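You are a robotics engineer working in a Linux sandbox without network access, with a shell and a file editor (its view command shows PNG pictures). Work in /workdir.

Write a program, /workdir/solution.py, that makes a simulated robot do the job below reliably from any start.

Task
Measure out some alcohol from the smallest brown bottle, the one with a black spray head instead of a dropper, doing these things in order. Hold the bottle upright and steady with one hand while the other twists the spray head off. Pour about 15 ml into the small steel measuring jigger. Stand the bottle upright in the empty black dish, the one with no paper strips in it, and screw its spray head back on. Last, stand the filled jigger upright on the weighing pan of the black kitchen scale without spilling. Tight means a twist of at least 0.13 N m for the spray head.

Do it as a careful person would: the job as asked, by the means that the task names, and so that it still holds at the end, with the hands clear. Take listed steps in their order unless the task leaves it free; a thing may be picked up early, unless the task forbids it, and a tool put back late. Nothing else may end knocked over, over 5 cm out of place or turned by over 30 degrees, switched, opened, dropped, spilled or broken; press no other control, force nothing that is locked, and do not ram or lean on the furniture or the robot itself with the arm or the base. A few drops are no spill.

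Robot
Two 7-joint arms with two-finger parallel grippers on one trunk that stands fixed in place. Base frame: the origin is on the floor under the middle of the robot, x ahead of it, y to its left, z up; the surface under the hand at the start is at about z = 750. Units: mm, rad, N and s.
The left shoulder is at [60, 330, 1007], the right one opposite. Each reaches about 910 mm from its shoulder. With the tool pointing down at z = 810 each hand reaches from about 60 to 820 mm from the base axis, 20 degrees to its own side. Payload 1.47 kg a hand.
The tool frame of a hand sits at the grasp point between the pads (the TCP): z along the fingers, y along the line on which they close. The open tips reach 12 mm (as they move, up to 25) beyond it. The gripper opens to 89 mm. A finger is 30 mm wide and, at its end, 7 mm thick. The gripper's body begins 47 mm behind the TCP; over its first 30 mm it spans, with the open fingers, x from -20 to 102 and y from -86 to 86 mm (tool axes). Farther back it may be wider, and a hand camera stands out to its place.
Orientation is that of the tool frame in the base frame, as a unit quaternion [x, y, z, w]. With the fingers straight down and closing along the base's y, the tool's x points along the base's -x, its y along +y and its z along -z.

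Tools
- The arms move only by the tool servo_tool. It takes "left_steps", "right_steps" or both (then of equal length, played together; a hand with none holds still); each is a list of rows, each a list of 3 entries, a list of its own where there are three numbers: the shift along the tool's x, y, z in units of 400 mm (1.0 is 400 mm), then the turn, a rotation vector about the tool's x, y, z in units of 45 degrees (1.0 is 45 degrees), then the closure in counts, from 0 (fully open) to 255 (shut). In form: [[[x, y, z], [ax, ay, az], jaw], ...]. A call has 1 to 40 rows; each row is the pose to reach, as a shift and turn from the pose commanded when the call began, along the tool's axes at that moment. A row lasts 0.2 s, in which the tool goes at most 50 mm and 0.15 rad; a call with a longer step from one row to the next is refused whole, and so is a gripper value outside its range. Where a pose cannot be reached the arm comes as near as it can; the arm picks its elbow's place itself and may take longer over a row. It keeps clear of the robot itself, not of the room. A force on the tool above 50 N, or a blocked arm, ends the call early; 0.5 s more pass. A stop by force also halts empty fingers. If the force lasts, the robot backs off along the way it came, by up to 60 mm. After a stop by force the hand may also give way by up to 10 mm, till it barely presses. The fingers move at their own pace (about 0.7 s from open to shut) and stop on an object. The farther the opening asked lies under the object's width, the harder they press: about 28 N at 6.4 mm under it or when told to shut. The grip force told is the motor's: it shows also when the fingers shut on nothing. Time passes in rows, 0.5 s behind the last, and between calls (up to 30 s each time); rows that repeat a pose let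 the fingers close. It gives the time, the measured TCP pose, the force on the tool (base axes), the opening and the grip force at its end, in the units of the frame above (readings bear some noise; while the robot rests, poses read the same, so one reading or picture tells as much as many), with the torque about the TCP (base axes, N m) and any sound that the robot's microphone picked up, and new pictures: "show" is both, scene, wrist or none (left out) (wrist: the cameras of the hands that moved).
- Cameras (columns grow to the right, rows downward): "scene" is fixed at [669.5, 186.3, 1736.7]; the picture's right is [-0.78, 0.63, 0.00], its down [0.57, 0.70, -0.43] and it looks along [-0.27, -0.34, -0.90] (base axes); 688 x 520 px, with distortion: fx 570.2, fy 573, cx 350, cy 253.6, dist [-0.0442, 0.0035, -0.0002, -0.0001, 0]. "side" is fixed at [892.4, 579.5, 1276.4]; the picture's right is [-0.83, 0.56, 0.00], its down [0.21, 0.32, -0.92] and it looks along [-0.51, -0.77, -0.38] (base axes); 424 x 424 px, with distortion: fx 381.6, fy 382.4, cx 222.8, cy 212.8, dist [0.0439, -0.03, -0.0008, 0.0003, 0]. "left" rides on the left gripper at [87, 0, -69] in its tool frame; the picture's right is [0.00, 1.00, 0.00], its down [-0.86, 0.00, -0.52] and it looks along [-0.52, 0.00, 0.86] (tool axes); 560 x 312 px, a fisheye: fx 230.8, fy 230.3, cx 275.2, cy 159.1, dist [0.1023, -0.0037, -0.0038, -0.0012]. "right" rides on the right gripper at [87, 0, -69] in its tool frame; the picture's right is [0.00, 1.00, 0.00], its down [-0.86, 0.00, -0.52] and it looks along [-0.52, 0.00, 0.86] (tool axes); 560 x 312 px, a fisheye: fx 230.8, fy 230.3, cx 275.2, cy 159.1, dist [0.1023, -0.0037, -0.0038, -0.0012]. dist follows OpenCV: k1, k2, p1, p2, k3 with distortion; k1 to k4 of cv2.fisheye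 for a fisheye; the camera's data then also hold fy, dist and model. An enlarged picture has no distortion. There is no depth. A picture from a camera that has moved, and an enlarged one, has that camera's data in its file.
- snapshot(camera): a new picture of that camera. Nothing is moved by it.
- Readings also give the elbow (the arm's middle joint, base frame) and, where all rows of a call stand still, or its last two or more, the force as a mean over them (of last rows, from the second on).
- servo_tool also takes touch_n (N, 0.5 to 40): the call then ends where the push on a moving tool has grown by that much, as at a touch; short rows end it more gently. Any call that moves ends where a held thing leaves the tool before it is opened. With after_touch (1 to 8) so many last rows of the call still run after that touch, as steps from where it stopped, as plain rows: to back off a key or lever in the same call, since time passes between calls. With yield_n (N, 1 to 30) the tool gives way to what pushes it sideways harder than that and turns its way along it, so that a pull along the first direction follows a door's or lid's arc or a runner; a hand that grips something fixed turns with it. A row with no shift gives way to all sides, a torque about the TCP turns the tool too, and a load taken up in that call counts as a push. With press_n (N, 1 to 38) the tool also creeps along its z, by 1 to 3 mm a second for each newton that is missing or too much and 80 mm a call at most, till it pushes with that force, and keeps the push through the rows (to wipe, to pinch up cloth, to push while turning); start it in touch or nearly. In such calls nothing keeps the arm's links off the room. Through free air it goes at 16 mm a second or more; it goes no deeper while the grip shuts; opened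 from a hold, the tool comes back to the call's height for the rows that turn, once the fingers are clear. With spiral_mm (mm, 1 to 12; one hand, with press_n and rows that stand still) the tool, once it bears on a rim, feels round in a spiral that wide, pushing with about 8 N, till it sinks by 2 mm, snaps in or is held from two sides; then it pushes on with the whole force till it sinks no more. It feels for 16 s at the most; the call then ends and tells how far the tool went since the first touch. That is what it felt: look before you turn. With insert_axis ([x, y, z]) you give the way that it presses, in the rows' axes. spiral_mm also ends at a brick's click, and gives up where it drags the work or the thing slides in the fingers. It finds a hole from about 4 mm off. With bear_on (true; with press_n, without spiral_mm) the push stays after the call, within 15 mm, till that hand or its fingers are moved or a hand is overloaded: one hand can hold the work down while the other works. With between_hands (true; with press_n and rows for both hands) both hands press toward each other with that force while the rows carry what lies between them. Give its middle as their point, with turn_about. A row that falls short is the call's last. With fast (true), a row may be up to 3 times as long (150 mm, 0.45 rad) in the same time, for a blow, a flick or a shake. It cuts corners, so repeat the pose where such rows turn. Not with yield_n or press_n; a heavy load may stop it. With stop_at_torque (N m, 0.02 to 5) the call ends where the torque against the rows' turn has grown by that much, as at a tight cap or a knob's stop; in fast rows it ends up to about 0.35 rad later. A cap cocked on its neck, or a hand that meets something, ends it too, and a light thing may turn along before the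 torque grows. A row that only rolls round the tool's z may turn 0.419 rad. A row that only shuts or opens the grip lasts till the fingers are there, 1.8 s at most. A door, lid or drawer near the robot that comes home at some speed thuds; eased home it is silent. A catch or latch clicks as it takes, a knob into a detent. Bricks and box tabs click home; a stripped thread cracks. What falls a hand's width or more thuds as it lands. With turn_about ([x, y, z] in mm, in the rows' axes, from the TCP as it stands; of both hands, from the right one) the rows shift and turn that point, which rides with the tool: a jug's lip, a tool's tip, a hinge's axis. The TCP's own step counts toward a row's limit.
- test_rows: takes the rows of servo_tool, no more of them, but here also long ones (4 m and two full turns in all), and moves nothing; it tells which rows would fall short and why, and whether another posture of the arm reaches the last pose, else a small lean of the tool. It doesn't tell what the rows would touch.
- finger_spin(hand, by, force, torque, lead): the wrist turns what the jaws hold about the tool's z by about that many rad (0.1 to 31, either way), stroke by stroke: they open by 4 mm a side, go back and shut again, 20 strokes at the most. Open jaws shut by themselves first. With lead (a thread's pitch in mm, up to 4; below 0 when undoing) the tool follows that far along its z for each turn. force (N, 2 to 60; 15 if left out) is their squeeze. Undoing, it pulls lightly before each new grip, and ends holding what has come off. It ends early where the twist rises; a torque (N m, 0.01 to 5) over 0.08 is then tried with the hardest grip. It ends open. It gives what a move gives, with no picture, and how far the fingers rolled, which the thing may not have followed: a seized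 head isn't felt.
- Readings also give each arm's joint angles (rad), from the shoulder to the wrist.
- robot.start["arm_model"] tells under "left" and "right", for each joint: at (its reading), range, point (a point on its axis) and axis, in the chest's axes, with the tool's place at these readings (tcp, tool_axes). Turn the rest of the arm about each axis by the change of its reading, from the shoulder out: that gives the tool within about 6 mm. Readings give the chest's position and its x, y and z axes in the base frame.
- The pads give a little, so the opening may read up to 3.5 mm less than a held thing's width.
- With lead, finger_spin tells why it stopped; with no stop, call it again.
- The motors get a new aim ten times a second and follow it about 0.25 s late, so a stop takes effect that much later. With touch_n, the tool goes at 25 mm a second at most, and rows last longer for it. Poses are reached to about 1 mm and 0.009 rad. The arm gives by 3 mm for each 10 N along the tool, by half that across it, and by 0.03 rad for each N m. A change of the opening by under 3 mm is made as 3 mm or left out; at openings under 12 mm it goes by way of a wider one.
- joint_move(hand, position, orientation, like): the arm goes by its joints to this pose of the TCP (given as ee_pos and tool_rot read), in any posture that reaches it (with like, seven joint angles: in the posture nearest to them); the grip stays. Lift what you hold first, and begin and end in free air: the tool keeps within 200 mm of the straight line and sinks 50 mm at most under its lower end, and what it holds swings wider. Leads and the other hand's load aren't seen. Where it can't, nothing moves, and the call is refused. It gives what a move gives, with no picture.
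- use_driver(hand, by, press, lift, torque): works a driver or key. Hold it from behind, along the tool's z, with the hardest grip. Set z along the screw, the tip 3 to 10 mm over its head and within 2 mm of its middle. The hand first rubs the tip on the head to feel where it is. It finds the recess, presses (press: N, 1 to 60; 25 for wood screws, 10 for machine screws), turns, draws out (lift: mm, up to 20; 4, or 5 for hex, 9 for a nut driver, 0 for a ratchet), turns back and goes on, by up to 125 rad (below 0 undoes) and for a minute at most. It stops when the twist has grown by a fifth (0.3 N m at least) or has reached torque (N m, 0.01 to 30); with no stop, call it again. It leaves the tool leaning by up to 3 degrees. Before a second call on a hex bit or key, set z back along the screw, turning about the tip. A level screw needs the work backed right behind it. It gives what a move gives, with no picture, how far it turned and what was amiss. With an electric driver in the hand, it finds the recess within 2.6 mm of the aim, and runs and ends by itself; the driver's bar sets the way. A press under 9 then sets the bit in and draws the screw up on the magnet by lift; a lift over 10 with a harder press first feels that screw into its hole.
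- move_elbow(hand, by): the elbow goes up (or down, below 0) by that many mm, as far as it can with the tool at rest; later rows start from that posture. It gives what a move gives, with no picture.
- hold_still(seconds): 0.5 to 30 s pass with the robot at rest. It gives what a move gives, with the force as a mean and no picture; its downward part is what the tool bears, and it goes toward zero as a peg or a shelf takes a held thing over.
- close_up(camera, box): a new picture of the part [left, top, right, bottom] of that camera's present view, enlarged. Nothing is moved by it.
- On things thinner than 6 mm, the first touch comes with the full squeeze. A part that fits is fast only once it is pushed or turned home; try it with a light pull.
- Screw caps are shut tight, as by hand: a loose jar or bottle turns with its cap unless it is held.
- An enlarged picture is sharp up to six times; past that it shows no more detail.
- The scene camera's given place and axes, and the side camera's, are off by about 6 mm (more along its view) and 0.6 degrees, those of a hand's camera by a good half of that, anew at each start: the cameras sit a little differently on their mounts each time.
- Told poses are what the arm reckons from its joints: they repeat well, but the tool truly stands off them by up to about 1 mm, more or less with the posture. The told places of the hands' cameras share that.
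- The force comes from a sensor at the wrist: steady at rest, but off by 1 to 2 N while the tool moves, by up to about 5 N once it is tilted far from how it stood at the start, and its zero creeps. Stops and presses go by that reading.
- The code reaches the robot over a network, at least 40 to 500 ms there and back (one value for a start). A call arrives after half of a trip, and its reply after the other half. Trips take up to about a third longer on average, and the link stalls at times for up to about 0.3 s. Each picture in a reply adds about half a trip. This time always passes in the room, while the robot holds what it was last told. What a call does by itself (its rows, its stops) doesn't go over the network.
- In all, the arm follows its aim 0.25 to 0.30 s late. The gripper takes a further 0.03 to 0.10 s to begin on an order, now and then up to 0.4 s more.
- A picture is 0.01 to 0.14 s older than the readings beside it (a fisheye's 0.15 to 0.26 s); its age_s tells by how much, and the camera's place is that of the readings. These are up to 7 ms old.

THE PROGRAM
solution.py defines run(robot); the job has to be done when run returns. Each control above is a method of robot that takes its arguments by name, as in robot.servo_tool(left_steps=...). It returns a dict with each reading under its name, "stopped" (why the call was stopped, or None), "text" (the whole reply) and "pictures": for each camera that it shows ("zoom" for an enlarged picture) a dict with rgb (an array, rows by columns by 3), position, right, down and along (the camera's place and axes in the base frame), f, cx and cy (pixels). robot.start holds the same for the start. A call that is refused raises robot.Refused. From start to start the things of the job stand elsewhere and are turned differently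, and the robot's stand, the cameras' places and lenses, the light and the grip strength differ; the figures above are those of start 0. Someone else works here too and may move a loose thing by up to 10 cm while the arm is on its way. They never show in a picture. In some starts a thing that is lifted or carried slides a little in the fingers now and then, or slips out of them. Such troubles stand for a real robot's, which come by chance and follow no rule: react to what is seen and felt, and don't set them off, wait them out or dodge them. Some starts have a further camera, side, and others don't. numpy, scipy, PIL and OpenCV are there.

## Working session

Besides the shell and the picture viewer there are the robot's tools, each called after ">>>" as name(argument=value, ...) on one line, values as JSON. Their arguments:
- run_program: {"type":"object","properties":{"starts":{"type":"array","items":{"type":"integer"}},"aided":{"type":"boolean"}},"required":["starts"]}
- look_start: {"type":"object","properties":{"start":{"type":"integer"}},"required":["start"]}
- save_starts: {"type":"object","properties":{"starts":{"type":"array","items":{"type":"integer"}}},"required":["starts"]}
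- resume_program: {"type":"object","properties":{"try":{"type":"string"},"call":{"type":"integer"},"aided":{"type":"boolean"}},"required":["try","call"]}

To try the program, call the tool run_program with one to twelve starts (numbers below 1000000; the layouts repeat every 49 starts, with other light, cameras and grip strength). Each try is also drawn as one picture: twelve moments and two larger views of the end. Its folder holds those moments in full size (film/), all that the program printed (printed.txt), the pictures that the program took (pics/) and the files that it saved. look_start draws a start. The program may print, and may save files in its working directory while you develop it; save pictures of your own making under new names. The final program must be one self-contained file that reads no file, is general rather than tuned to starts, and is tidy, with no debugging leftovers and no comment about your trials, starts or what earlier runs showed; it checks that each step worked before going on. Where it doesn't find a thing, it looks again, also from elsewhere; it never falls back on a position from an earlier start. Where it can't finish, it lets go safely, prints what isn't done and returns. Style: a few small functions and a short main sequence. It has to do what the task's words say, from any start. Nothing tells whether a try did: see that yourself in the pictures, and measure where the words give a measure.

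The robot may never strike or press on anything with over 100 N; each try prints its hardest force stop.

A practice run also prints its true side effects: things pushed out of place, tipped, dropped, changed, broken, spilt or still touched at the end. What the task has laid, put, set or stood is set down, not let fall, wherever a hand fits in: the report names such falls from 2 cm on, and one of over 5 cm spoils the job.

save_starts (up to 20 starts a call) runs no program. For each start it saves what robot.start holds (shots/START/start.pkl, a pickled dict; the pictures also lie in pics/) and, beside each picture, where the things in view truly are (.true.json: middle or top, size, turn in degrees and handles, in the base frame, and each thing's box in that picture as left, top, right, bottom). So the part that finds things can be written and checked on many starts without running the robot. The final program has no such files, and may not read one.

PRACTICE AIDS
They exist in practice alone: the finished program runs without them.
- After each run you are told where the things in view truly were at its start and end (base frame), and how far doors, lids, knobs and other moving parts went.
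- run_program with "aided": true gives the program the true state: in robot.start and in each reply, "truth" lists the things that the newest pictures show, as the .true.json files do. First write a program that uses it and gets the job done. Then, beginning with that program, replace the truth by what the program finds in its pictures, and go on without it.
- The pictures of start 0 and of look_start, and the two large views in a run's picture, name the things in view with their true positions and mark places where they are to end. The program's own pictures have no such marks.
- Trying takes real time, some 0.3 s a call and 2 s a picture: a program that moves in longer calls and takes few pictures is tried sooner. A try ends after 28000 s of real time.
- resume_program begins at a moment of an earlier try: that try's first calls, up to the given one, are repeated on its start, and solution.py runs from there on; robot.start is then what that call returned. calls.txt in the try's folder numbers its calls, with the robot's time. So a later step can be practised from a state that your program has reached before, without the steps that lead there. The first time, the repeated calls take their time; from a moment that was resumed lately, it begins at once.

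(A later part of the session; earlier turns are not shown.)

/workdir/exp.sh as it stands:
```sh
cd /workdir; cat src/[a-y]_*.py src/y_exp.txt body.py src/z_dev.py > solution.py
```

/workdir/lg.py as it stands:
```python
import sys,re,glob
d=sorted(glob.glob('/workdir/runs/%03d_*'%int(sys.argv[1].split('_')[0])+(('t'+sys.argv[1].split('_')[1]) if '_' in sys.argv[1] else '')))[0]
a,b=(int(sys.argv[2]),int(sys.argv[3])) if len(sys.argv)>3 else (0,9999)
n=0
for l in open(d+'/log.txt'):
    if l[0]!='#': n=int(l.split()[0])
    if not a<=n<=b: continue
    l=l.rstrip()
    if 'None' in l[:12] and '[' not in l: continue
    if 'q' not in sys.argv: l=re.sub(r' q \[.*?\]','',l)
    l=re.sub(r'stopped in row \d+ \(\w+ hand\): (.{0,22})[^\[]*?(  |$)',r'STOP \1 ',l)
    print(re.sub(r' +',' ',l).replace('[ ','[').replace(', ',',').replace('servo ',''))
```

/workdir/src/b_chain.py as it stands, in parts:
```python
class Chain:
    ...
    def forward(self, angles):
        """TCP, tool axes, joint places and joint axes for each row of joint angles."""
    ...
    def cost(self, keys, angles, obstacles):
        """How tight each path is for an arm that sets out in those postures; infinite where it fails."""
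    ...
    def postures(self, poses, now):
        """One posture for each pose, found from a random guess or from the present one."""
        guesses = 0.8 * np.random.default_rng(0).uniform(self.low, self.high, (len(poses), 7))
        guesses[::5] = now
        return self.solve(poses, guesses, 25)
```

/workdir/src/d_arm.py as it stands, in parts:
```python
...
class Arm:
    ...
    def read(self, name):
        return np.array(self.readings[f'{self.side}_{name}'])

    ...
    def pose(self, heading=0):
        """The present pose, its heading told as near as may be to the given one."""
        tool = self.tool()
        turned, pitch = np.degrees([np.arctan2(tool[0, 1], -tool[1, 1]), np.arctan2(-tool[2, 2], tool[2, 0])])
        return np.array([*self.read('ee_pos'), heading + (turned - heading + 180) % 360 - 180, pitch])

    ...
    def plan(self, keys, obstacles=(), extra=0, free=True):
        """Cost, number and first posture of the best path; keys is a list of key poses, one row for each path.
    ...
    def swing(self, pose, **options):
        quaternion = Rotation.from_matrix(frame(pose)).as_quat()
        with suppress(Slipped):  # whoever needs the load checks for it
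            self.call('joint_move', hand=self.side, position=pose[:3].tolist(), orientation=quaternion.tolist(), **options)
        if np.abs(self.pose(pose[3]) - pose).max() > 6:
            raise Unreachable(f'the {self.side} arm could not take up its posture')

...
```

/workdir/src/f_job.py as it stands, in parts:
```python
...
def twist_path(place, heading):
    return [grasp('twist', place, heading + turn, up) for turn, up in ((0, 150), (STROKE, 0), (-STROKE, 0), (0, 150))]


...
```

>>> run_program(starts=[7,8,9,10,11,12,13,14,15,16], aided=true)

```text
start 7: the program ran to its end; ended at 274 s after 153 calls; force stops 0; side effects: none; picture: runs/042_start7/film.png
truly, at the start (base frame, mm): spray bottle middle [725.0, -94.0, 790.0], turned -50.0 degrees; jigger middle [746.0, -11.0, 793.0], turned 56.0 degrees; empty dish middle [406.0, -218.0, 765.0], turned -76.0 degrees; kitchen scale pan top [388.0, 180.0, 768.0], turned -90.0 degrees; kitchen scale middle [370.0, 180.0, 759.0], turned -90.0 degrees; kitchen scale tare button middle [284.0, 125.0, 769.0], slid to -0.0 (shut 0.0, open 2.0); record card middle [598.0, 164.0, 751.0], turned -88.0 degrees
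truly, at the end (base frame, mm): spray bottle middle [408.0, -214.0, 795.0], turned -81.0 degrees; jigger middle [496.0, -48.0, 793.0], turned 59.0 degrees; empty dish middle [408.0, -214.0, 765.0], turned -75.0 degrees; kitchen scale pan top [388.0, 180.0, 768.0], turned -90.0 degrees; spray button middle [393.0, -525.0, 761.0], slid to -0.0 (shut 0.0, open 4.0); spray head middle [353.0, -560.0, 762.0], turned 134.0 degrees; used glove middle [591.0, 448.0, 764.0]; scent menu middle [620.0, 447.0, 751.0], turned -88.0 degrees; ink pad middle [560.0, 725.0, 758.0], turned -90.0 degrees; metal sheet middle [629.0, -438.0, 751.0], turned -93.0 degrees; metal sheet middle [633.0, 374.0, 750.0], turned -89.0 degrees; paper straw middle [611.0, 329.0, 756.0], turned 177.0 degrees
truly, parts that move: kitchen scale tare button slides from 0 (shut) to 2 (open) mm: -0 at the start, -0 to -0 on the way, -0 at the end; spray button slides from 0 (shut) to 4 (open) mm: -0 at the start, -0 to -0 on the way, -0 at the end
Not done: screwing the spray head on; standing 15 ml on the scale (the right arm cannot make a move: it found no way there; nothing moved).

start 8: the program ran to its end; ended at 773 s after 330 calls; force stops 0; side effects: none; picture: runs/042_start8/film.png
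truly, at the start (base frame, mm): spray bottle middle [725.0, -144.0, 790.0], turned -50.0 degrees; jigger middle [780.0, -57.0, 793.0], turned 102.0 degrees; empty dish middle [331.0, -86.0, 765.0], turned -23.0 degrees; kitchen scale pan top [388.0, 130.0, 768.0], turned -90.0 degrees; kitchen scale middle [370.0, 130.0, 759.0], turned -90.0 degrees; kitchen scale tare button middle [284.0, 75.0, 769.0], slid to -0.0 (shut 0.0, open 2.0); record card middle [598.0, 114.0, 751.0], turned -88.0 degrees
truly, at the end (base frame, mm): spray bottle middle [328.0, -85.0, 795.0], turned -86.0 degrees; jigger middle [387.0, 130.0, 811.0], turned 131.0 degrees; empty dish middle [331.0, -86.0, 765.0], turned -23.0 degrees; kitchen scale pan top [388.0, 130.0, 768.0], turned -90.0 degrees; ink pad middle [560.0, 675.0, 758.0], turned -90.0 degrees; used glove middle [591.0, 398.0, 764.0]; metal sheet middle [629.0, -488.0, 751.0], turned -93.0 degrees; rubber stamp middle [495.0, 785.0, 789.0], turned -90.0 degrees; scent menu middle [620.0, 397.0, 751.0], turned -88.0 degrees; candle jar middle [689.0, -401.0, 798.0], turned -20.0 degrees
truly, parts that move: kitchen scale tare button slides from 0 (shut) to 2 (open) mm: -0 at the start, -0 to -0 on the way, -0 at the end; spray button slides from 0 (shut) to 4 (open) mm: -0 at the start, -0 to -0 on the way, -0 at the end
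Not done: standing 15 ml on the scale (the jigger holds about 19 ml).

start 9: the program ran to its end; ended at 303 s after 157 calls; force stops 0; side effects: none; picture: runs/042_start9/film.png
truly, at the start (base frame, mm): spray bottle middle [725.0, -144.0, 790.0], turned -50.0 degrees; jigger middle [706.0, 121.0, 793.0], turned 142.0 degrees; empty dish middle [321.0, -231.0, 765.0], turned 114.0 degrees; kitchen scale pan top [388.0, 130.0, 768.0], turned -90.0 degrees; kitchen scale middle [370.0, 130.0, 759.0], turned -90.0 degrees; kitchen scale tare button middle [284.0, 75.0, 769.0], slid to -0.0 (shut 0.0, open 2.0); record card middle [598.0, 114.0, 751.0], turned -88.0 degrees; paper straw middle [611.0, 279.0, 756.0], turned 177.0 degrees
truly, at the end (base frame, mm): spray bottle middle [325.0, -233.0, 795.0], turned -79.0 degrees; jigger middle [510.0, -61.0, 793.0], turned 171.0 degrees; empty dish middle [328.0, -233.0, 765.0], turned 116.0 degrees; kitchen scale pan top [388.0, 130.0, 768.0], turned -90.0 degrees; spray head middle [409.0, -510.0, 761.0], turned 132.0 degrees; spray button middle [370.0, -545.0, 761.0], slid to -0.0 (shut 0.0, open 4.0); ink pad middle [560.0, 675.0, 758.0], turned -90.0 degrees; used glove middle [591.0, 398.0, 764.0]; metal sheet middle [629.0, -488.0, 751.0], turned -93.0 degrees; scent menu middle [620.0, 397.0, 751.0], turned -88.0 degrees; rubber stamp middle [495.0, 785.0, 789.0], turned -90.0 degrees; candle jar middle [689.0, -401.0, 798.0], turned -20.0 degrees
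truly, parts that move: kitchen scale tare button slides from 0 (shut) to 2 (open) mm: -0 at the start, -0 to -0 on the way, -0 at the end; spray button slides from 0 (shut) to 4 (open) mm: -0 at the start, -0 to -0 on the way, -0 at the end
Not done: screwing the spray head on; standing 15 ml on the scale (the right arm cannot make a move: it found no way there; nothing moved).

start 10: the program ran to its end; ended at 356 s after 202 calls; force stops 0; side effects: none; picture: runs/042_start10/film.png
truly, at the start (base frame, mm): spray bottle middle [725.0, -144.0, 790.0], turned -50.0 degrees; jigger middle [723.0, 98.0, 793.0], turned -90.0 degrees; empty dish middle [448.0, -125.0, 765.0], turned -39.0 degrees; kitchen scale pan top [388.0, 130.0, 768.0], turned -90.0 degrees; kitchen scale middle [370.0, 130.0, 759.0], turned -90.0 degrees; kitchen scale tare button middle [284.0, 75.0, 769.0], slid to -0.0 (shut 0.0, open 2.0); record card middle [598.0, 114.0, 751.0], turned -88.0 degrees
truly, at the end (base frame, mm): spray bottle middle [448.0, -123.0, 795.0], turned -54.0 degrees; jigger middle [385.0, 131.0, 811.0], turned -47.0 degrees; empty dish middle [448.0, -125.0, 765.0], turned -39.0 degrees; kitchen scale pan top [388.0, 130.0, 768.0], turned -90.0 degrees; ink pad middle [560.0, 675.0, 758.0], turned -90.0 degrees; used glove middle [591.0, 398.0, 764.0]; metal sheet middle [629.0, -488.0, 751.0], turned -93.0 degrees; rubber stamp middle [495.0, 785.0, 789.0], turned -90.0 degrees; scent menu middle [620.0, 397.0, 751.0], turned -88.0 degrees; candle jar middle [689.0, -401.0, 798.0], turned -20.0 degrees
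truly, parts that move: kitchen scale tare button slides from 0 (shut) to 2 (open) mm: -0 at the start, -0 to -0 on the way, -0 at the end; spray button slides from 0 (shut) to 4 (open) mm: -0 at the start, -0 to -0 on the way, -0 at the end

start 11: the program ran to its end; ended at 267 s after 154 calls; force stops 0; side effects: none; picture: runs/042_start11/film.png
truly, at the start (base frame, mm): spray bottle middle [725.0, -94.0, 790.0], turned -50.0 degrees; jigger middle [723.0, 147.0, 793.0], turned -90.0 degrees; empty dish middle [279.0, -245.0, 765.0], turned 168.0 degrees; kitchen scale pan top [388.0, 180.0, 768.0], turned -90.0 degrees; kitchen scale middle [370.0, 180.0, 759.0], turned -90.0 degrees; kitchen scale tare button middle [284.0, 125.0, 769.0], slid to -0.0 (shut 0.0, open 2.0); record card middle [598.0, 164.0, 751.0], turned -88.0 degrees; paper straw middle [611.0, 329.0, 756.0], turned 177.0 degrees; instruction card middle [635.0, 313.0, 752.0], turned -90.0 degrees; spray button middle [725.0, -94.0, 854.0], slid to -0.0 (shut 0.0, open 4.0); scent menu middle [640.0, 320.0, 751.0], turned -91.0 degrees; spray head middle [725.0, -94.0, 801.0], turned -50.0 degrees; metal sheet middle [633.0, 374.0, 750.0], turned -89.0 degrees; candle jar middle [689.0, -351.0, 798.0], turned -20.0 degrees; paper straw middle [695.0, 66.0, 754.0], turned -92.0 degrees; used glove middle [591.0, 448.0, 764.0]
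truly, at the end (base frame, mm): spray bottle middle [281.0, -243.0, 795.0], turned -98.0 degrees; jigger middle [498.0, -49.0, 793.0], turned -133.0 degrees; empty dish middle [281.0, -241.0, 765.0], turned 168.0 degrees; kitchen scale pan top [388.0, 180.0, 768.0], turned -90.0 degrees; spray head middle [419.0, -508.0, 762.0], turned 131.0 degrees; spray button middle [378.0, -541.0, 761.0], slid to -0.0 (shut 0.0, open 4.0); used glove middle [591.0, 448.0, 764.0]; scent menu middle [620.0, 447.0, 751.0], turned -88.0 degrees; ink pad middle [560.0, 725.0, 758.0], turned -90.0 degrees; metal sheet middle [629.0, -438.0, 751.0], turned -93.0 degrees; metal sheet middle [633.0, 374.0, 750.0], turned -89.0 degrees; paper straw middle [611.0, 329.0, 756.0], turned 177.0 degrees
truly, parts that move: kitchen scale tare button slides from 0 (shut) to 2 (open) mm: -0 at the start, -0 to -0 on the way, -0 at the end; spray button slides from 0 (shut) to 4 (open) mm: -0 at the start, -0 to -0 on the way, -0 at the end
Not done: screwing the spray head on; standing 15 ml on the scale (the right arm cannot make a move: it found no way there; nothing moved).

start 12: the program ran to its end; ended at 263 s after 157 calls; force stops 0; side effects: none; picture: runs/042_start12/film.png
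truly, at the start (base frame, mm): spray bottle middle [725.0, -94.0, 790.0], turned -50.0 degrees; jigger middle [723.0, 147.0, 793.0], turned -90.0 degrees; empty dish middle [274.0, -96.0, 765.0], turned 161.0 degrees; kitchen scale pan top [388.0, 180.0, 768.0], turned -90.0 degrees; spray button middle [725.0, -94.0, 854.0], slid to -0.0 (shut 0.0, open 4.0); kitchen scale tare button middle [284.0, 125.0, 769.0], slid to -0.0 (shut 0.0, open 2.0); kitchen scale middle [370.0, 180.0, 759.0], turned -90.0 degrees; spray head middle [725.0, -94.0, 801.0], turned -50.0 degrees; candle jar middle [689.0, -351.0, 798.0], turned -20.0 degrees; scent strip middle [733.0, -249.0, 783.0], turned -120.0 degrees
truly, at the end (base frame, mm): spray bottle middle [275.0, -93.0, 795.0], turned -129.0 degrees; jigger middle [501.0, -49.0, 793.0], turned -140.0 degrees; empty dish middle [277.0, -93.0, 765.0], turned 160.0 degrees; kitchen scale pan top [388.0, 180.0, 768.0], turned -90.0 degrees; spray head middle [410.0, -510.0, 761.0], turned 131.0 degrees; spray button middle [370.0, -545.0, 761.0], slid to -0.0 (shut 0.0, open 4.0); used glove middle [591.0, 448.0, 764.0]; scent menu middle [620.0, 447.0, 751.0], turned -88.0 degrees; ink pad middle [560.0, 725.0, 758.0], turned -90.0 degrees; metal sheet middle [629.0, -438.0, 751.0], turned -93.0 degrees; metal sheet middle [633.0, 374.0, 750.0], turned -89.0 degrees; paper straw middle [611.0, 329.0, 756.0], turned 177.0 degrees
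truly, parts that move: spray button slides from 0 (shut) to 4 (open) mm: -0 at the start, -0 to -0 on the way, -0 at the end; kitchen scale tare button slides from 0 (shut) to 2 (open) mm: -0 at the start, -0 to -0 on the way, -0 at the end
Not done: screwing the spray head on; standing 15 ml on the scale (the right arm cannot make a move: it found no way there; nothing moved).

start 13: the program ran to its end; ended at 288 s after 161 calls; force stops 0; side effects: none; picture: runs/042_start13/film.png
truly, at the start (base frame, mm): spray bottle middle [725.0, -144.0, 790.0], turned -50.0 degrees; jigger middle [720.0, 130.0, 793.0], turned -117.0 degrees; empty dish middle [318.0, -256.0, 765.0], turned -110.0 degrees; kitchen scale pan top [388.0, 130.0, 768.0], turned -90.0 degrees; kitchen scale middle [370.0, 130.0, 759.0], turned -90.0 degrees; kitchen scale tare button middle [284.0, 75.0, 769.0], slid to -0.0 (shut 0.0, open 2.0); record card middle [598.0, 114.0, 751.0], turned -88.0 degrees
truly, at the end (base frame, mm): spray bottle middle [321.0, -257.0, 795.0], turned -84.0 degrees; jigger middle [510.0, -60.0, 793.0], turned -99.0 degrees; empty dish middle [322.0, -256.0, 765.0], turned -110.0 degrees; kitchen scale pan top [388.0, 130.0, 768.0], turned -90.0 degrees; spray head middle [410.0, -511.0, 761.0], turned 133.0 degrees; spray button middle [371.0, -547.0, 761.0], slid to -0.0 (shut 0.0, open 4.0); ink pad middle [560.0, 675.0, 758.0], turned -90.0 degrees; used glove middle [591.0, 398.0, 764.0]; metal sheet middle [629.0, -488.0, 751.0], turned -93.0 degrees; rubber stamp middle [495.0, 785.0, 789.0], turned -90.0 degrees; scent menu middle [620.0, 397.0, 751.0], turned -88.0 degrees; candle jar middle [689.0, -401.0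, 798.0], turned -20.0 degrees
truly, parts that move: kitchen scale tare button slides from 0 (shut) to 2 (open) mm: -0 at the start, -0 to -0 on the way, -0 at the end; spray button slides from 0 (shut) to 4 (open) mm: -0 at the start, -0 to -0 on the way, -0 at the end
Not done: screwing the spray head on; standing 15 ml on the scale (the right arm cannot make a move: it found no way there; nothing moved).

start 14: the program ran to its end; ended at 407 s after 199 calls; force stops 0; side effects: none; picture: runs/042_start14/film.png
truly, at the start (base frame, mm): spray bottle middle [725.0, -94.0, 790.0], turned -50.0 degrees; jigger middle [721.0, 164.0, 793.0], turned 90.0 degrees; empty dish middle [297.0, 16.0, 765.0], turned 1.0 degrees; kitchen scale pan top [388.0, 180.0, 768.0], turned -90.0 degrees; kitchen scale middle [370.0, 180.0, 759.0], turned -90.0 degrees; kitchen scale tare button middle [284.0, 125.0, 769.0], slid to -0.0 (shut 0.0, open 2.0)
truly, at the end (base frame, mm): spray bottle middle [299.0, 16.0, 795.0], turned -23.0 degrees; jigger middle [382.0, 178.0, 811.0], turned 126.0 degrees; empty dish middle [297.0, 16.0, 765.0], turned 1.0 degrees; kitchen scale pan top [388.0, 180.0, 768.0], turned -90.0 degrees; used glove middle [591.0, 448.0, 764.0]; scent menu middle [620.0, 447.0, 751.0], turned -88.0 degrees; ink pad middle [560.0, 725.0, 758.0], turned -90.0 degrees; metal sheet middle [629.0, -438.0, 751.0], turned -93.0 degrees; metal sheet middle [633.0, 374.0, 750.0], turned -89.0 degrees; paper straw middle [611.0, 329.0, 756.0], turned 177.0 degrees
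truly, parts that move: kitchen scale tare button slides from 0 (shut) to 2 (open) mm: -0 at the start, -0 to -0 on the way, -0 at the end; spray button slides from 0 (shut) to 4 (open) mm: -0 at the start, -0 to -0 on the way, -0 at the end

start 15: the program ran to its end; ended at 383 s after 200 calls; force stops 0; side effects: none; picture: runs/042_start15/film.png
truly, at the start (base frame, mm): spray bottle middle [725.0, -144.0, 790.0], turned -50.0 degrees; jigger middle [720.0, 125.0, 793.0], turned 35.0 degrees; empty dish middle [375.0, -123.0, 765.0], turned -123.0 degrees; kitchen scale pan top [388.0, 130.0, 768.0], turned -90.0 degrees; kitchen scale middle [370.0, 130.0, 759.0], turned -90.0 degrees; kitchen scale tare button middle [284.0, 75.0, 769.0], slid to -0.0 (shut 0.0, open 2.0); spray button middle [725.0, -144.0, 854.0], slid to -0.0 (shut 0.0, open 4.0); spray head middle [725.0, -144.0, 801.0], turned -50.0 degrees
truly, at the end (base frame, mm): spray bottle middle [375.0, -125.0, 795.0], turned -62.0 degrees; jigger middle [387.0, 130.0, 811.0], turned 88.0 degrees; empty dish middle [375.0, -123.0, 765.0], turned -122.0 degrees; kitchen scale pan top [388.0, 130.0, 768.0], turned -90.0 degrees; ink pad middle [560.0, 675.0, 758.0], turned -90.0 degrees; used glove middle [591.0, 398.0, 764.0]; metal sheet middle [629.0, -488.0, 751.0], turned -93.0 degrees; rubber stamp middle [495.0, 785.0, 789.0], turned -90.0 degrees; scent menu middle [620.0, 397.0, 751.0], turned -88.0 degrees; candle jar middle [689.0, -401.0, 798.0], turned -20.0 degrees
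truly, parts that move: kitchen scale tare button slides from 0 (shut) to 2 (open) mm: -0 at the start, -0 to -0 on the way, -0 at the end; spray button slides from 0 (shut) to 4 (open) mm: -0 at the start, -0 to -0 on the way, -0 at the end

start 16: the program ran to its end; ended at 384 s after 200 calls; force stops 0; side effects: none; picture: runs/042_start16/film.png
truly, at the start (base frame, mm): spray bottle middle [725.0, -94.0, 790.0], turned -50.0 degrees; jigger middle [723.0, 147.0, 793.0], turned -90.0 degrees; empty dish middle [336.0, -74.0, 765.0], turned 56.0 degrees; kitchen scale pan top [388.0, 180.0, 768.0], turned -90.0 degrees; kitchen scale middle [370.0, 180.0, 759.0], turned -90.0 degrees; kitchen scale tare button middle [284.0, 125.0, 769.0], slid to -0.0 (shut 0.0, open 2.0)
truly, at the end (base frame, mm): spray bottle middle [337.0, -75.0, 795.0], turned -45.0 degrees; jigger middle [384.0, 181.0, 811.0], turned -43.0 degrees; empty dish middle [336.0, -74.0, 765.0], turned 56.0 degrees; kitchen scale pan top [388.0, 180.0, 768.0], turned -90.0 degrees; used glove middle [591.0, 448.0, 764.0]; scent menu middle [620.0, 447.0, 751.0], turned -88.0 degrees; ink pad middle [560.0, 725.0, 758.0], turned -90.0 degrees; metal sheet middle [629.0, -438.0, 751.0], turned -93.0 degrees; metal sheet middle [633.0, 374.0, 750.0], turned -89.0 degrees; paper straw middle [611.0, 329.0, 756.0], turned 177.0 degrees
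truly, parts that move: kitchen scale tare button slides from 0 (shut) to 2 (open) mm: -0 at the start, -0 to -0 on the way, -0 at the end; spray button slides from 0 (shut) to 4 (open) mm: -0 at the start, -0 to -0 on the way, -0 at the end
```

```bash
cd /workdir; for s in 7 9 11 12 13; do echo == $s; python lg.py 42_$s 0 999 q | grep -B7 -A6 FAILED | cut -c1-210; done
```

```text
== 7
137 240.1 l [406.5 -212.4 936. -90.2 14.9] F [0. 0.1 -0.7] Tz -0.01 w 36.8 q [1.2 0.4 -0.4 2.1 2.1 1. -2.4] bottle[407,-220,894,0,-81]
138 242.5 l [406.6 -211.4 842.3 -90.3 15. ] F [0.2 0.2 -0.5] Tz -0.02 w 36.8 q [1.1 0.6 -0.3 2. 2.2 1.1 -2.6] bottle[406,-219,800,0,-81]
139 248.4 l [407. -211.3 797.3 -90.6 15. ] F [0.4 -0.2 0.4] Tz -0.02 w 36.8 q [1.1 0.7 -0.3 2. 2.3 1.2 -2.6] STOP the force on the tool bottle[407,-219,755,0,-81]
140 249.8 l [406.9 -211.3 797.3 -90.7 15.1] F [0.1 -0.1 0.2] Tz -0.02 w 53.5 q [1.1 0.7 -0.3 2. 2.3 1.2 -2.6] bottle[407,-218,755,0,-81]
141 250.9 l [406.8 -212.1 797.4 -90.7 15.1] F [0. -0.1 0.1] Tz 0.0 w 53.5 q [1.1 0.7 -0.3 2. 2.3 1.1 -2.6]
142 252.8 l [406.6 -211.7 797.2 -90.5 15.1] F [0.2 0.1 0. ] Tz 0.01 w 36.8 q [1.1 0.7 -0.3 2. 2.3 1.1 -2.6]
143 254.2 r joint [400.4 -519.6 1100.1 39.8 64.9] F [-0.6 0. 0.1] Tz -0.02 w 22.0 q [0.8 -1. -0.9 2.1 -0.5 1.4 -0.7] bottle[406,-218,755,0,-82] head[414,-509,1020,25,76]
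# FAILED the right arm cannot make a move: it found no way there; nothing moved
144 255.8 r [399.5 -519.9 1085. 39.8 64.8] F [-0.6 -0.2 0.2] Tz -0.02 w 0.0 q [0.8 -1.1 -1. 2.1 -0.5 1.4 -0.7] STOP the held thing left th bottle[407,-218,755,0,-81] head[354,-560,746,95,145]
145 257.6 r [399.7 -520. 1085.1 39.8 64.8] F [-0.5 -0.2 0.3] Tz -0.01 w 88.8 q [0.8 -1.1 -1. 2.1 -0.5 1.4 -0.7] head[353,-560,747,91,134]
146 261.4 r [399.1 -519.8 1009.8 39.8 64.8] F [-0.5 0.2 0.1] Tz -0.03 w 88.8 q [0.7 -1.1 -1.1 2.3 -0.6 1.2 -0.7]
147 262.6 r joint [400.4 -520.4 1100.8 39.9 65. ] F [-0.7 -0.1 0.4] Tz -0.03 w 88.8 q [0.8 -1. -0.9 2.1 -0.5 1.4 -0.7] bottle[406,-218,755,0,-81]
148 263.8 l [406.8 -211.3 797.1 -90.5 15.1] F [-0.4 0.2 0.6] Tz 0.02 w 36.8 q [1.1 0.7 -0.3 2. 2.3 1.1 -2.6] STOP the force on the tool bottle[407,-218,755,0,-81]
149 266.2 l [406.5 -211.5 797.4 -90.5 15. ] F [0.7 -0.5 1.4] Tz -0.05 w 88.8 q [1.1 0.7 -0.3 2. 2.3 1.1 -2.6] bottle[408,-214,755,0,-81] dish[408,-214,750,0,-75]
== 9
139 256.5 l [325.6 -225.9 936.6 -116.2 14.9] F [0.3 -0.6 -1. ] Tz -0.06 w 36.1 q [0.5 0.4 0.3 2. 1.6 1. -2.4] bottle[321,-233,895,0,-70]
140 258.9 l [328. -225.2 842.4 -116.3 15. ] F [0.1 -0.6 -1.1] Tz -0.03 w 36.1 q [0.5 0.7 0.3 1.9 1.6 1. -2.6] bottle[323,-232,801,0,-70]
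141 264.8 l [326.8 -225.1 796.1 -116.3 15. ] F [0.1 -0.8 -0.1] Tz -0.02 w 36.1 q [0.6 0.8 0.3 1.9 1.6 1. -2.6] STOP the force on the tool bottle[322,-233,755,0,-70]
142 266.2 l [326.8 -225.1 796.1 -116.3 15. ] F [0.2 -0.7 -0.1] Tz -0.05 w 54.3 q [0.6 0.8 0.3 1.9 1.6 1. -2.6]
143 267.4 l [326.8 -225.5 797.1 -116.3 15. ] F [0. -0.3 -0.2] Tz 0.0 w 54.3 q [0.6 0.8 0.3 1.9 1.6 1. -2.6]
144 269.4 l [326.8 -225.5 797. -116.3 15. ] F [-0.3 -0.2 0. ] Tz 0.02 w 36.1 q [0.6 0.8 0.3 1.9 1.6 1. -2.6]
145 270.7 r joint [400.1 -520. 1099.9 40. 65.2] F [-0.4 0.3 -0.1] Tz -0.02 w 21.7 q [-2.1 -0.7 0.8 2. 0.9 1.8 -2. ]
# FAILED the right arm cannot make a move: it found no way there; nothing moved
146 277.8 r [400.4 -519.8 981. 40. 65.1] F [-0.3 0.4 0.3] Tz -0.02 w 21.7 q [-2.1 -0.8 1. 2.3 1. 1.6 -2.1] head[414,-509,901,25,114]
147 284.6 r [399.8 -520.1 861. 40. 65.2] F [-0.3 0.4 0.3] Tz -0.01 w 21.7 q [-2.2 -0.8 1.4 2.5 1.2 1.3 -2.3] head[414,-509,781,25,114]
148 287.6 r [399.8 -520.1 824. 40. 65.3] F [-0.6 0.3 1.3] Tz 0.0 w 21.7 q [-2.3 -0.7 1.5 2.5 1.3 1.2 -2.3] STOP the force on the tool head[414,-509,744,25,114]
149 289.2 r [400.4 -519.3 823.7 39.9 65.2] F [-0.6 0.3 0.3] Tz -0.02 w 88.5 q [-2.3 -0.7 1.5 2.5 1.3 1.2 -2.3] head[409,-510,747,90,132]
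150 292.2 r [399.7 -520.6 1010.6 40. 65.2] F [-0.3 0.7 0.5] Tz -0.04 w 88.5 q [-2.1 -0.8 1. 2.3 1. 1.7 -2.1]
151 293.5 r joint [400.1 -520. 1100.8 40.1 64.9] F [-0.6 0.1 0.2] Tz -0.01 w 88.5 q [-2.1 -0.7 0.8 2. 0.9 1.8 -2. ]
== 11
136 222.9 l [282.8 -236.9 937.2 -111.3 14.8] F [0.7 0.7 -1.1] Tz -0.04 w 35.9 q [1.2 0.3 -0.3 2.1 1.9 1.1 -2.4] bottle[279,-246,894,1,-98]
137 225.2 l [283.2 -237.2 842.3 -111.8 15.1] F [0.5 0.6 -0.9] Tz -0.01 w 35.9 q [1.2 0.6 -0.3 2.1 2. 1.2 -2.6] bottle[279,-246,799,1,-98]
138 230.9 l [282.5 -237.1 798.2 -111.8 15.1] F [0.5 0. -0.3] Tz -0.02 w 35.9 q [1.1 0.7 -0.2 2. 2. 1.2 -2.7] STOP the force on the tool bottle[279,-246,755,1,-98]
139 232.1 l [282.5 -237.1 798.1 -111.8 15.1] F [0.5 0.9 -0.4] Tz 0.01 w 54.4 q [1.1 0.7 -0.2 2. 2. 1.2 -2.7] bottle[279,-246,755,0,-98]
140 233.2 l [282.3 -237.3 797. -111.8 14.8] F [0.5 0.6 -0.3] Tz -0.01 w 54.4 q [1.1 0.7 -0.2 2. 2. 1.2 -2.7]
141 234.6 l [282.2 -237.3 797. -111.8 14.8] F [0.2 0.5 0. ] Tz -0.01 w 35.9 q [1.1 0.7 -0.2 2. 2. 1.2 -2.7] bottle[278,-246,755,0,-98]
142 235.6 r joint [399.9 -519.8 1099.8 39.9 65. ] F [0.3 0.8 -1. ] Tz -0.03 w 22.1 q [0.8 -1.1 -0.9 2.1 -0.5 1.4 -0.7] bottle[279,-246,755,0,-98]
# FAILED the right arm cannot make a move: it found no way there; nothing moved
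143 242.3 r [400.1 -519.5 980.9 39.9 65. ] F [0.4 0.6 -0.9] Tz -0.01 w 22.1 q [0.7 -1.1 -1.1 2.4 -0.7 1.2 -0.7] head[415,-507,900,25,79]
144 248.9 r [399.9 -519.8 861. 39.9 65. ] F [-0.1 0.8 -1.2] Tz -0.04 w 22.1 q [0.8 -1.1 -1.5 2.5 -0.9 0.9 -0.7] head[415,-508,780,26,79]
145 251.9 r [400.5 -520.5 823.6 39.9 65. ] F [0. 0.8 -0.3] Tz -0.03 w 22.1 q [0.8 -1.1 -1.6 2.5 -1. 0.8 -0.7] STOP the force on the tool head[416,-508,743,25,79]
146 253.6 r [400.5 -520.4 823.4 39.9 65. ] F [0.3 1.1 -0.7] Tz -0.05 w 88.8 q [0.8 -1.1 -1.6 2.5 -1. 0.8 -0.7] head[419,-508,746,91,131]
147 256.4 r [400.1 -520.2 1010.6 39.9 65. ] F [0.3 0.5 -0.8] Tz -0.02 w 88.8 q [0.7 -1.1 -1.1 2.3 -0.6 1.2 -0.7]
148 257.5 r joint [400. -519.5 1100.6 40. 65.1] F [0.1 0.7 -1. ] Tz -0.03 w 88.8 q [0.7 -1. -0.9 2.1 -0.5 1.4 -0.7]
== 12
139 220.3 l [277.8 -90.6 936.1 -136.8 15. ] F [-0.4 -2.3 -1.5] Tz -0.18 w 36.7 q [0.1 0.3 0.5 2.1 1.1 1.4 -2.4] bottle[272,-96,893,0,-129]
140 222.5 l [279.7 -90.5 842.4 -136.7 15.4] F [-0.3 -2.3 -1.4] Tz -0.2 w 36.7 q [0.2 0.6 0.5 2.1 1.1 1.2 -2.6] bottle[274,-96,799,1,-129]
141 228.1 l [278.5 -91. 798.1 -136.7 15. ] F [-0.6 -2.4 -0.3] Tz -0.18 w 36.7 q [0.2 0.7 0.4 2.1 1.1 1.2 -2.6] STOP the force on the tool bottle[273,-96,755,0,-129]
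142 229.3 l [278.5 -91. 798.1 -136.7 15. ] F [-0.5 -2.3 -0.5] Tz -0.17 w 54.1 q [0.2 0.7 0.4 2.1 1.1 1.2 -2.6]
143 230.3 l [278.3 -91.2 797. -136.6 14.9] F [-0.6 -2.4 -0.5] Tz -0.16 w 54.1 q [0.2 0.7 0.4 2.1 1.1 1.2 -2.6]
144 231.5 l [278.4 -91.2 797.1 -136.6 14.9] F [-0.3 -2.6 -0.5] Tz -0.18 w 36.7 q [0.2 0.7 0.4 2.1 1.1 1.2 -2.6] bottle[273,-97,755,0,-129]
145 232.5 r joint [400. -520.1 1100.1 40. 65. ] F [0.3 -0.6 0.1] Tz 0.07 w 21.8 q [0.7 -1. -0.9 2.1 -0.4 1.4 -0.8] bottle[273,-96,755,0,-129]
# FAILED the right arm cannot make a move: it found no way there; nothing moved
146 239.2 r [399.7 -519.6 980.4 40. 65. ] F [0.3 -0.8 0.2] Tz 0.07 w 21.8 q [0.6 -1. -1.1 2.4 -0.6 1.1 -0.8] head[415,-507,899,25,71]
147 245.8 r [399.8 -519.7 861.9 39.9 65. ] F [0.4 -0.2 0.3] Tz 0.05 w 21.8 q [0.7 -0.9 -1.5 2.5 -0.8 0.8 -0.8] head[415,-507,781,25,71]
148 248.7 r [399.9 -520. 824.4 40. 65. ] F [0.1 -0.3 1.3] Tz 0.06 w 21.8 q [0.8 -0.9 -1.6 2.6 -0.8 0.7 -0.8] STOP the force on the tool head[415,-508,743,25,71]
149 250.3 r [399.9 -520. 824.3 40. 65. ] F [0.5 -0.2 0.3] Tz 0.05 w 88.4 q [0.8 -0.9 -1.6 2.6 -0.8 0.7 -0.8] head[410,-510,746,90,131]
150 253.1 r [400.4 -520.6 1010.3 40. 64.8] F [0.4 -0.3 0.3] Tz 0.04 w 88.4 q [0.6 -1. -1.1 2.3 -0.5 1.2 -0.8]
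151 254.2 r joint [399.9 -520.3 1100.2 40. 65.1] F [0.7 -0.6 0. ] Tz 0.07 w 88.7 q [0.7 -0.9 -0.9 2.1 -0.4 1.4 -0.8]
== 13
143 243.0 l [320.8 -246.4 937.5 -114.9 15. ] F [0. 0.3 -0.3] Tz -0.02 w 37.1 q [0.5 0.5 0.4 1.9 1.6 0.9 -2.4] bottle[317,-256,895,0,-83]
144 245.3 l [322.9 -247. 842. -114.8 15. ] F [0. 0.1 -0.4] Tz -0.03 w 37.1 q [0.5 0.7 0.4 1.9 1.6 0.9 -2.6] bottle[319,-257,800,0,-83]
145 251.0 l [323. -247.2 797.5 -114.9 15. ] F [0.2 -0.1 1. ] Tz -0.05 w 37.1 q [0.5 0.8 0.4 1.8 1.6 0.9 -2.6] STOP the force on the tool bottle[319,-257,755,0,-83]
146 252.3 l [323. -247.2 797.5 -114.9 15. ] F [0. 0. 0.5] Tz -0.04 w 54.4 q [0.5 0.8 0.4 1.8 1.6 0.9 -2.6]
147 253.4 l [322.1 -246.2 797.1 -114.9 15. ] F [0. 0.1 0.5] Tz -0.02 w 54.4 q [0.5 0.8 0.4 1.8 1.6 0.9 -2.6]
148 255.3 l [322.1 -246.2 797. -114.8 14.9] F [-0.2 0.1 0.5] Tz -0.01 w 37.1 q [0.5 0.8 0.4 1.8 1.6 0.9 -2.6] bottle[318,-256,755,0,-84]
149 256.5 r joint [400. -519.8 1100.4 39.8 65.1] F [-0.7 0.3 0.3] Tz -0.04 w 21.8 q [-2.1 -0.7 0.8 2. 0.9 1.8 -2. ]
# FAILED the right arm cannot make a move: it found no way there; nothing moved
150 263.4 r [400.3 -519.6 980.5 39.8 65. ] F [-0.2 -0.2 0. ] Tz -0.01 w 21.8 q [-2.1 -0.8 1. 2.3 1.1 1.6 -2.1] head[416,-508,899,25,98]
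151 270.1 r [399.3 -520.2 861.6 39.8 65.2] F [0. 0. -0.1] Tz -0.02 w 21.8 q [-2.2 -0.8 1.3 2.5 1.3 1.3 -2.3] head[415,-508,780,25,98]
152 273.1 r [399.9 -519.3 824.4 40.2 65. ] F [-0.8 -0.1 0.9] Tz 0.0 w 21.8 q [-2.3 -0.7 1.5 2.5 1.3 1.3 -2.3] STOP the force on the tool head[416,-507,743,25,98]
153 274.8 r [399.9 -519.3 824.4 40.3 65.1] F [0.2 -0.1 -0.3] Tz 0.01 w 88.3 q [-2.3 -0.7 1.5 2.5 1.3 1.3 -2.3] head[410,-511,746,90,133]
154 277.7 r [400.4 -518.8 1010.1 40.1 65.1] F [-0.1 -0.1 -0.1] Tz 0.0 w 88.3 q [-2.1 -0.8 1. 2.3 1. 1.7 -2.1]
155 278.9 r joint [399.8 -520.1 1100.4 40. 65.1] F [-0.3 0.1 -0.6] Tz -0.04 w 88.3 q [-2.1 -0.7 0.8 2. 0.9 1.8 -2. ]
```

```bash
cd /workdir && cat > body.py <<'EOF'
def run(robot):
    scene = resumed(robot, '', '042_start11'); holder, twister = scene.arms
    heading = holder.pose()[3]; place = np.array([279., -246, 755, 0])
    keys = np.repeat(np.array(twist_path(place, heading), float)[:, None], 150, 1)
    now = twister.read('joint angles'); print('now', now, holder.read('elbow'), holder.read('joint angles'))
    angles = twister.chain.postures(keys[0], now)
    costs = twister.chain.cost(keys, angles, ())
    done = []
    for i in np.argsort(costs + 0.05 * np.linalg.norm(angles - now, axis=1)):
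        if np.isinf(costs[i]): break
        if any(np.abs(angles[i] - d).max() < 0.6 for d in done): continue
        done.append(angles[i])
        try:
            twister.swing(keys[0, 0], like=angles[i].tolist()); r = twister.read('joint angles')
            twister.swing(twister.home, like=now.tolist())
        except Failed as e:
            r = str(e)
        print('%.2f' % costs[i], angles[i], twister.chain.forward(angles[i:i+1])[2][0, 3], r)
        if len(done) > 9: break
    print('servo', twister.plan(keys[:, :1], free=False))
    try:
        twister.swing(keys[0, 0]); print(twister.read('joint angles'))
    except Failed as e: print(e)
EOF
sh exp.sh
```

```text
(no output)
```

>>> resume_program(try="042_start11", call=141, aided=true)

```text
start 11: the program ran to its end; ended at 239 s after 6 calls; force stops 0; side effects: spray is still touched; spray/cap is still touched; picture: runs/043_start11/film.png
truly, at the start (base frame, mm): spray bottle middle [725.0, -94.0, 790.0], turned -50.0 degrees; jigger middle [723.0, 147.0, 793.0], turned -90.0 degrees; empty dish middle [279.0, -245.0, 765.0], turned 168.0 degrees; kitchen scale pan top [388.0, 180.0, 768.0], turned -90.0 degrees; kitchen scale middle [370.0, 180.0, 759.0], turned -90.0 degrees; kitchen scale tare button middle [284.0, 125.0, 769.0], slid to -0.0 (shut 0.0, open 2.0); record card middle [598.0, 164.0, 751.0], turned -88.0 degrees; paper straw middle [611.0, 329.0, 756.0], turned 177.0 degrees; instruction card middle [635.0, 313.0, 752.0], turned -90.0 degrees; spray button middle [725.0, -94.0, 854.0], slid to -0.0 (shut 0.0, open 4.0); scent menu middle [640.0, 320.0, 751.0], turned -91.0 degrees; spray head middle [725.0, -94.0, 801.0], turned -50.0 degrees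; metal sheet middle [633.0, 374.0, 750.0], turned -89.0 degrees; candle jar middle [689.0, -351.0, 798.0], turned -20.0 degrees; paper straw middle [695.0, 66.0, 754.0], turned -92.0 degrees; used glove middle [591.0, 448.0, 764.0]
truly, at the end (base frame, mm): spray bottle middle [279.0, -246.0, 795.0], turned -98.0 degrees; jigger middle [498.0, -49.0, 793.0], turned -133.0 degrees; empty dish middle [279.0, -245.0, 765.0], turned 168.0 degrees; kitchen scale pan top [388.0, 180.0, 768.0], turned -90.0 degrees; spray button middle [279.0, -247.0, 1009.0], slid to -0.0 (shut 0.0, open 4.0); spray head middle [279.0, -248.0, 956.0], turned -75.0 degrees; kitchen scale tare button middle [284.0, 125.0, 769.0], slid to -0.0 (shut 0.0, open 2.0); metal sheet middle [629.0, -438.0, 751.0], turned -93.0 degrees; candle jar middle [689.0, -351.0, 798.0], turned -20.0 degrees; kitchen scale middle [370.0, 180.0, 759.0], turned -90.0 degrees
truly, parts that move: kitchen scale tare button slides from 0 (shut) to 2 (open) mm: -0 at the start, -0 to -0 on the way, -0 at the end; spray button slides from 0 (shut) to 4 (open) mm: -0 at the start, -0 to -0 on the way, -0 at the end
now [ 0.8 -1.1 -0.9  2.1 -0.5  1.4 -0.7] [ 170.2  130.  1198.9] [ 1.1  0.7 -0.2  2.   2.   1.2 -2.7]
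0.29 [ 2.1  0.7 -2.3  2.3 -2.6 -1.4 -1.6] [  16.2 -162.3 1249.1] the right arm cannot make a move: it found no way there; nothing moved
0.33 [-1.1 -0.7  0.9  2.3 -2.6 -1.4 -1.7] [  18.  -156.8 1245.5] the right arm cannot make a move: it found no way there; nothing moved
0.44 [ 1.6 -0.5 -0.8  2.3  2.7 -1.3 -0.2] [  98.  -451.9 1275.9] the right arm cannot make a move: it found no way there; nothing moved
0.86 [-1.8  0.4  2.5  2.3  2.9 -1.2 -0.4] [  69.5 -420.  1290.7] the right arm cannot make a move: it found no way there; nothing moved
1.12 [-1.1  1.   2.2  2.4  2.4 -1.5  0.3] [ 198.1 -507.3 1202.3] the right arm cannot make a move: it found no way there; nothing moved
servo (np.float64(inf), np.int64(0), array([ 0.8, -1.1, -0.9,  2.1, -0.5,  1.4, -0.7]))
[-0.5 -1.1  0.6  2.6  0.5  1.6  1.7]
```

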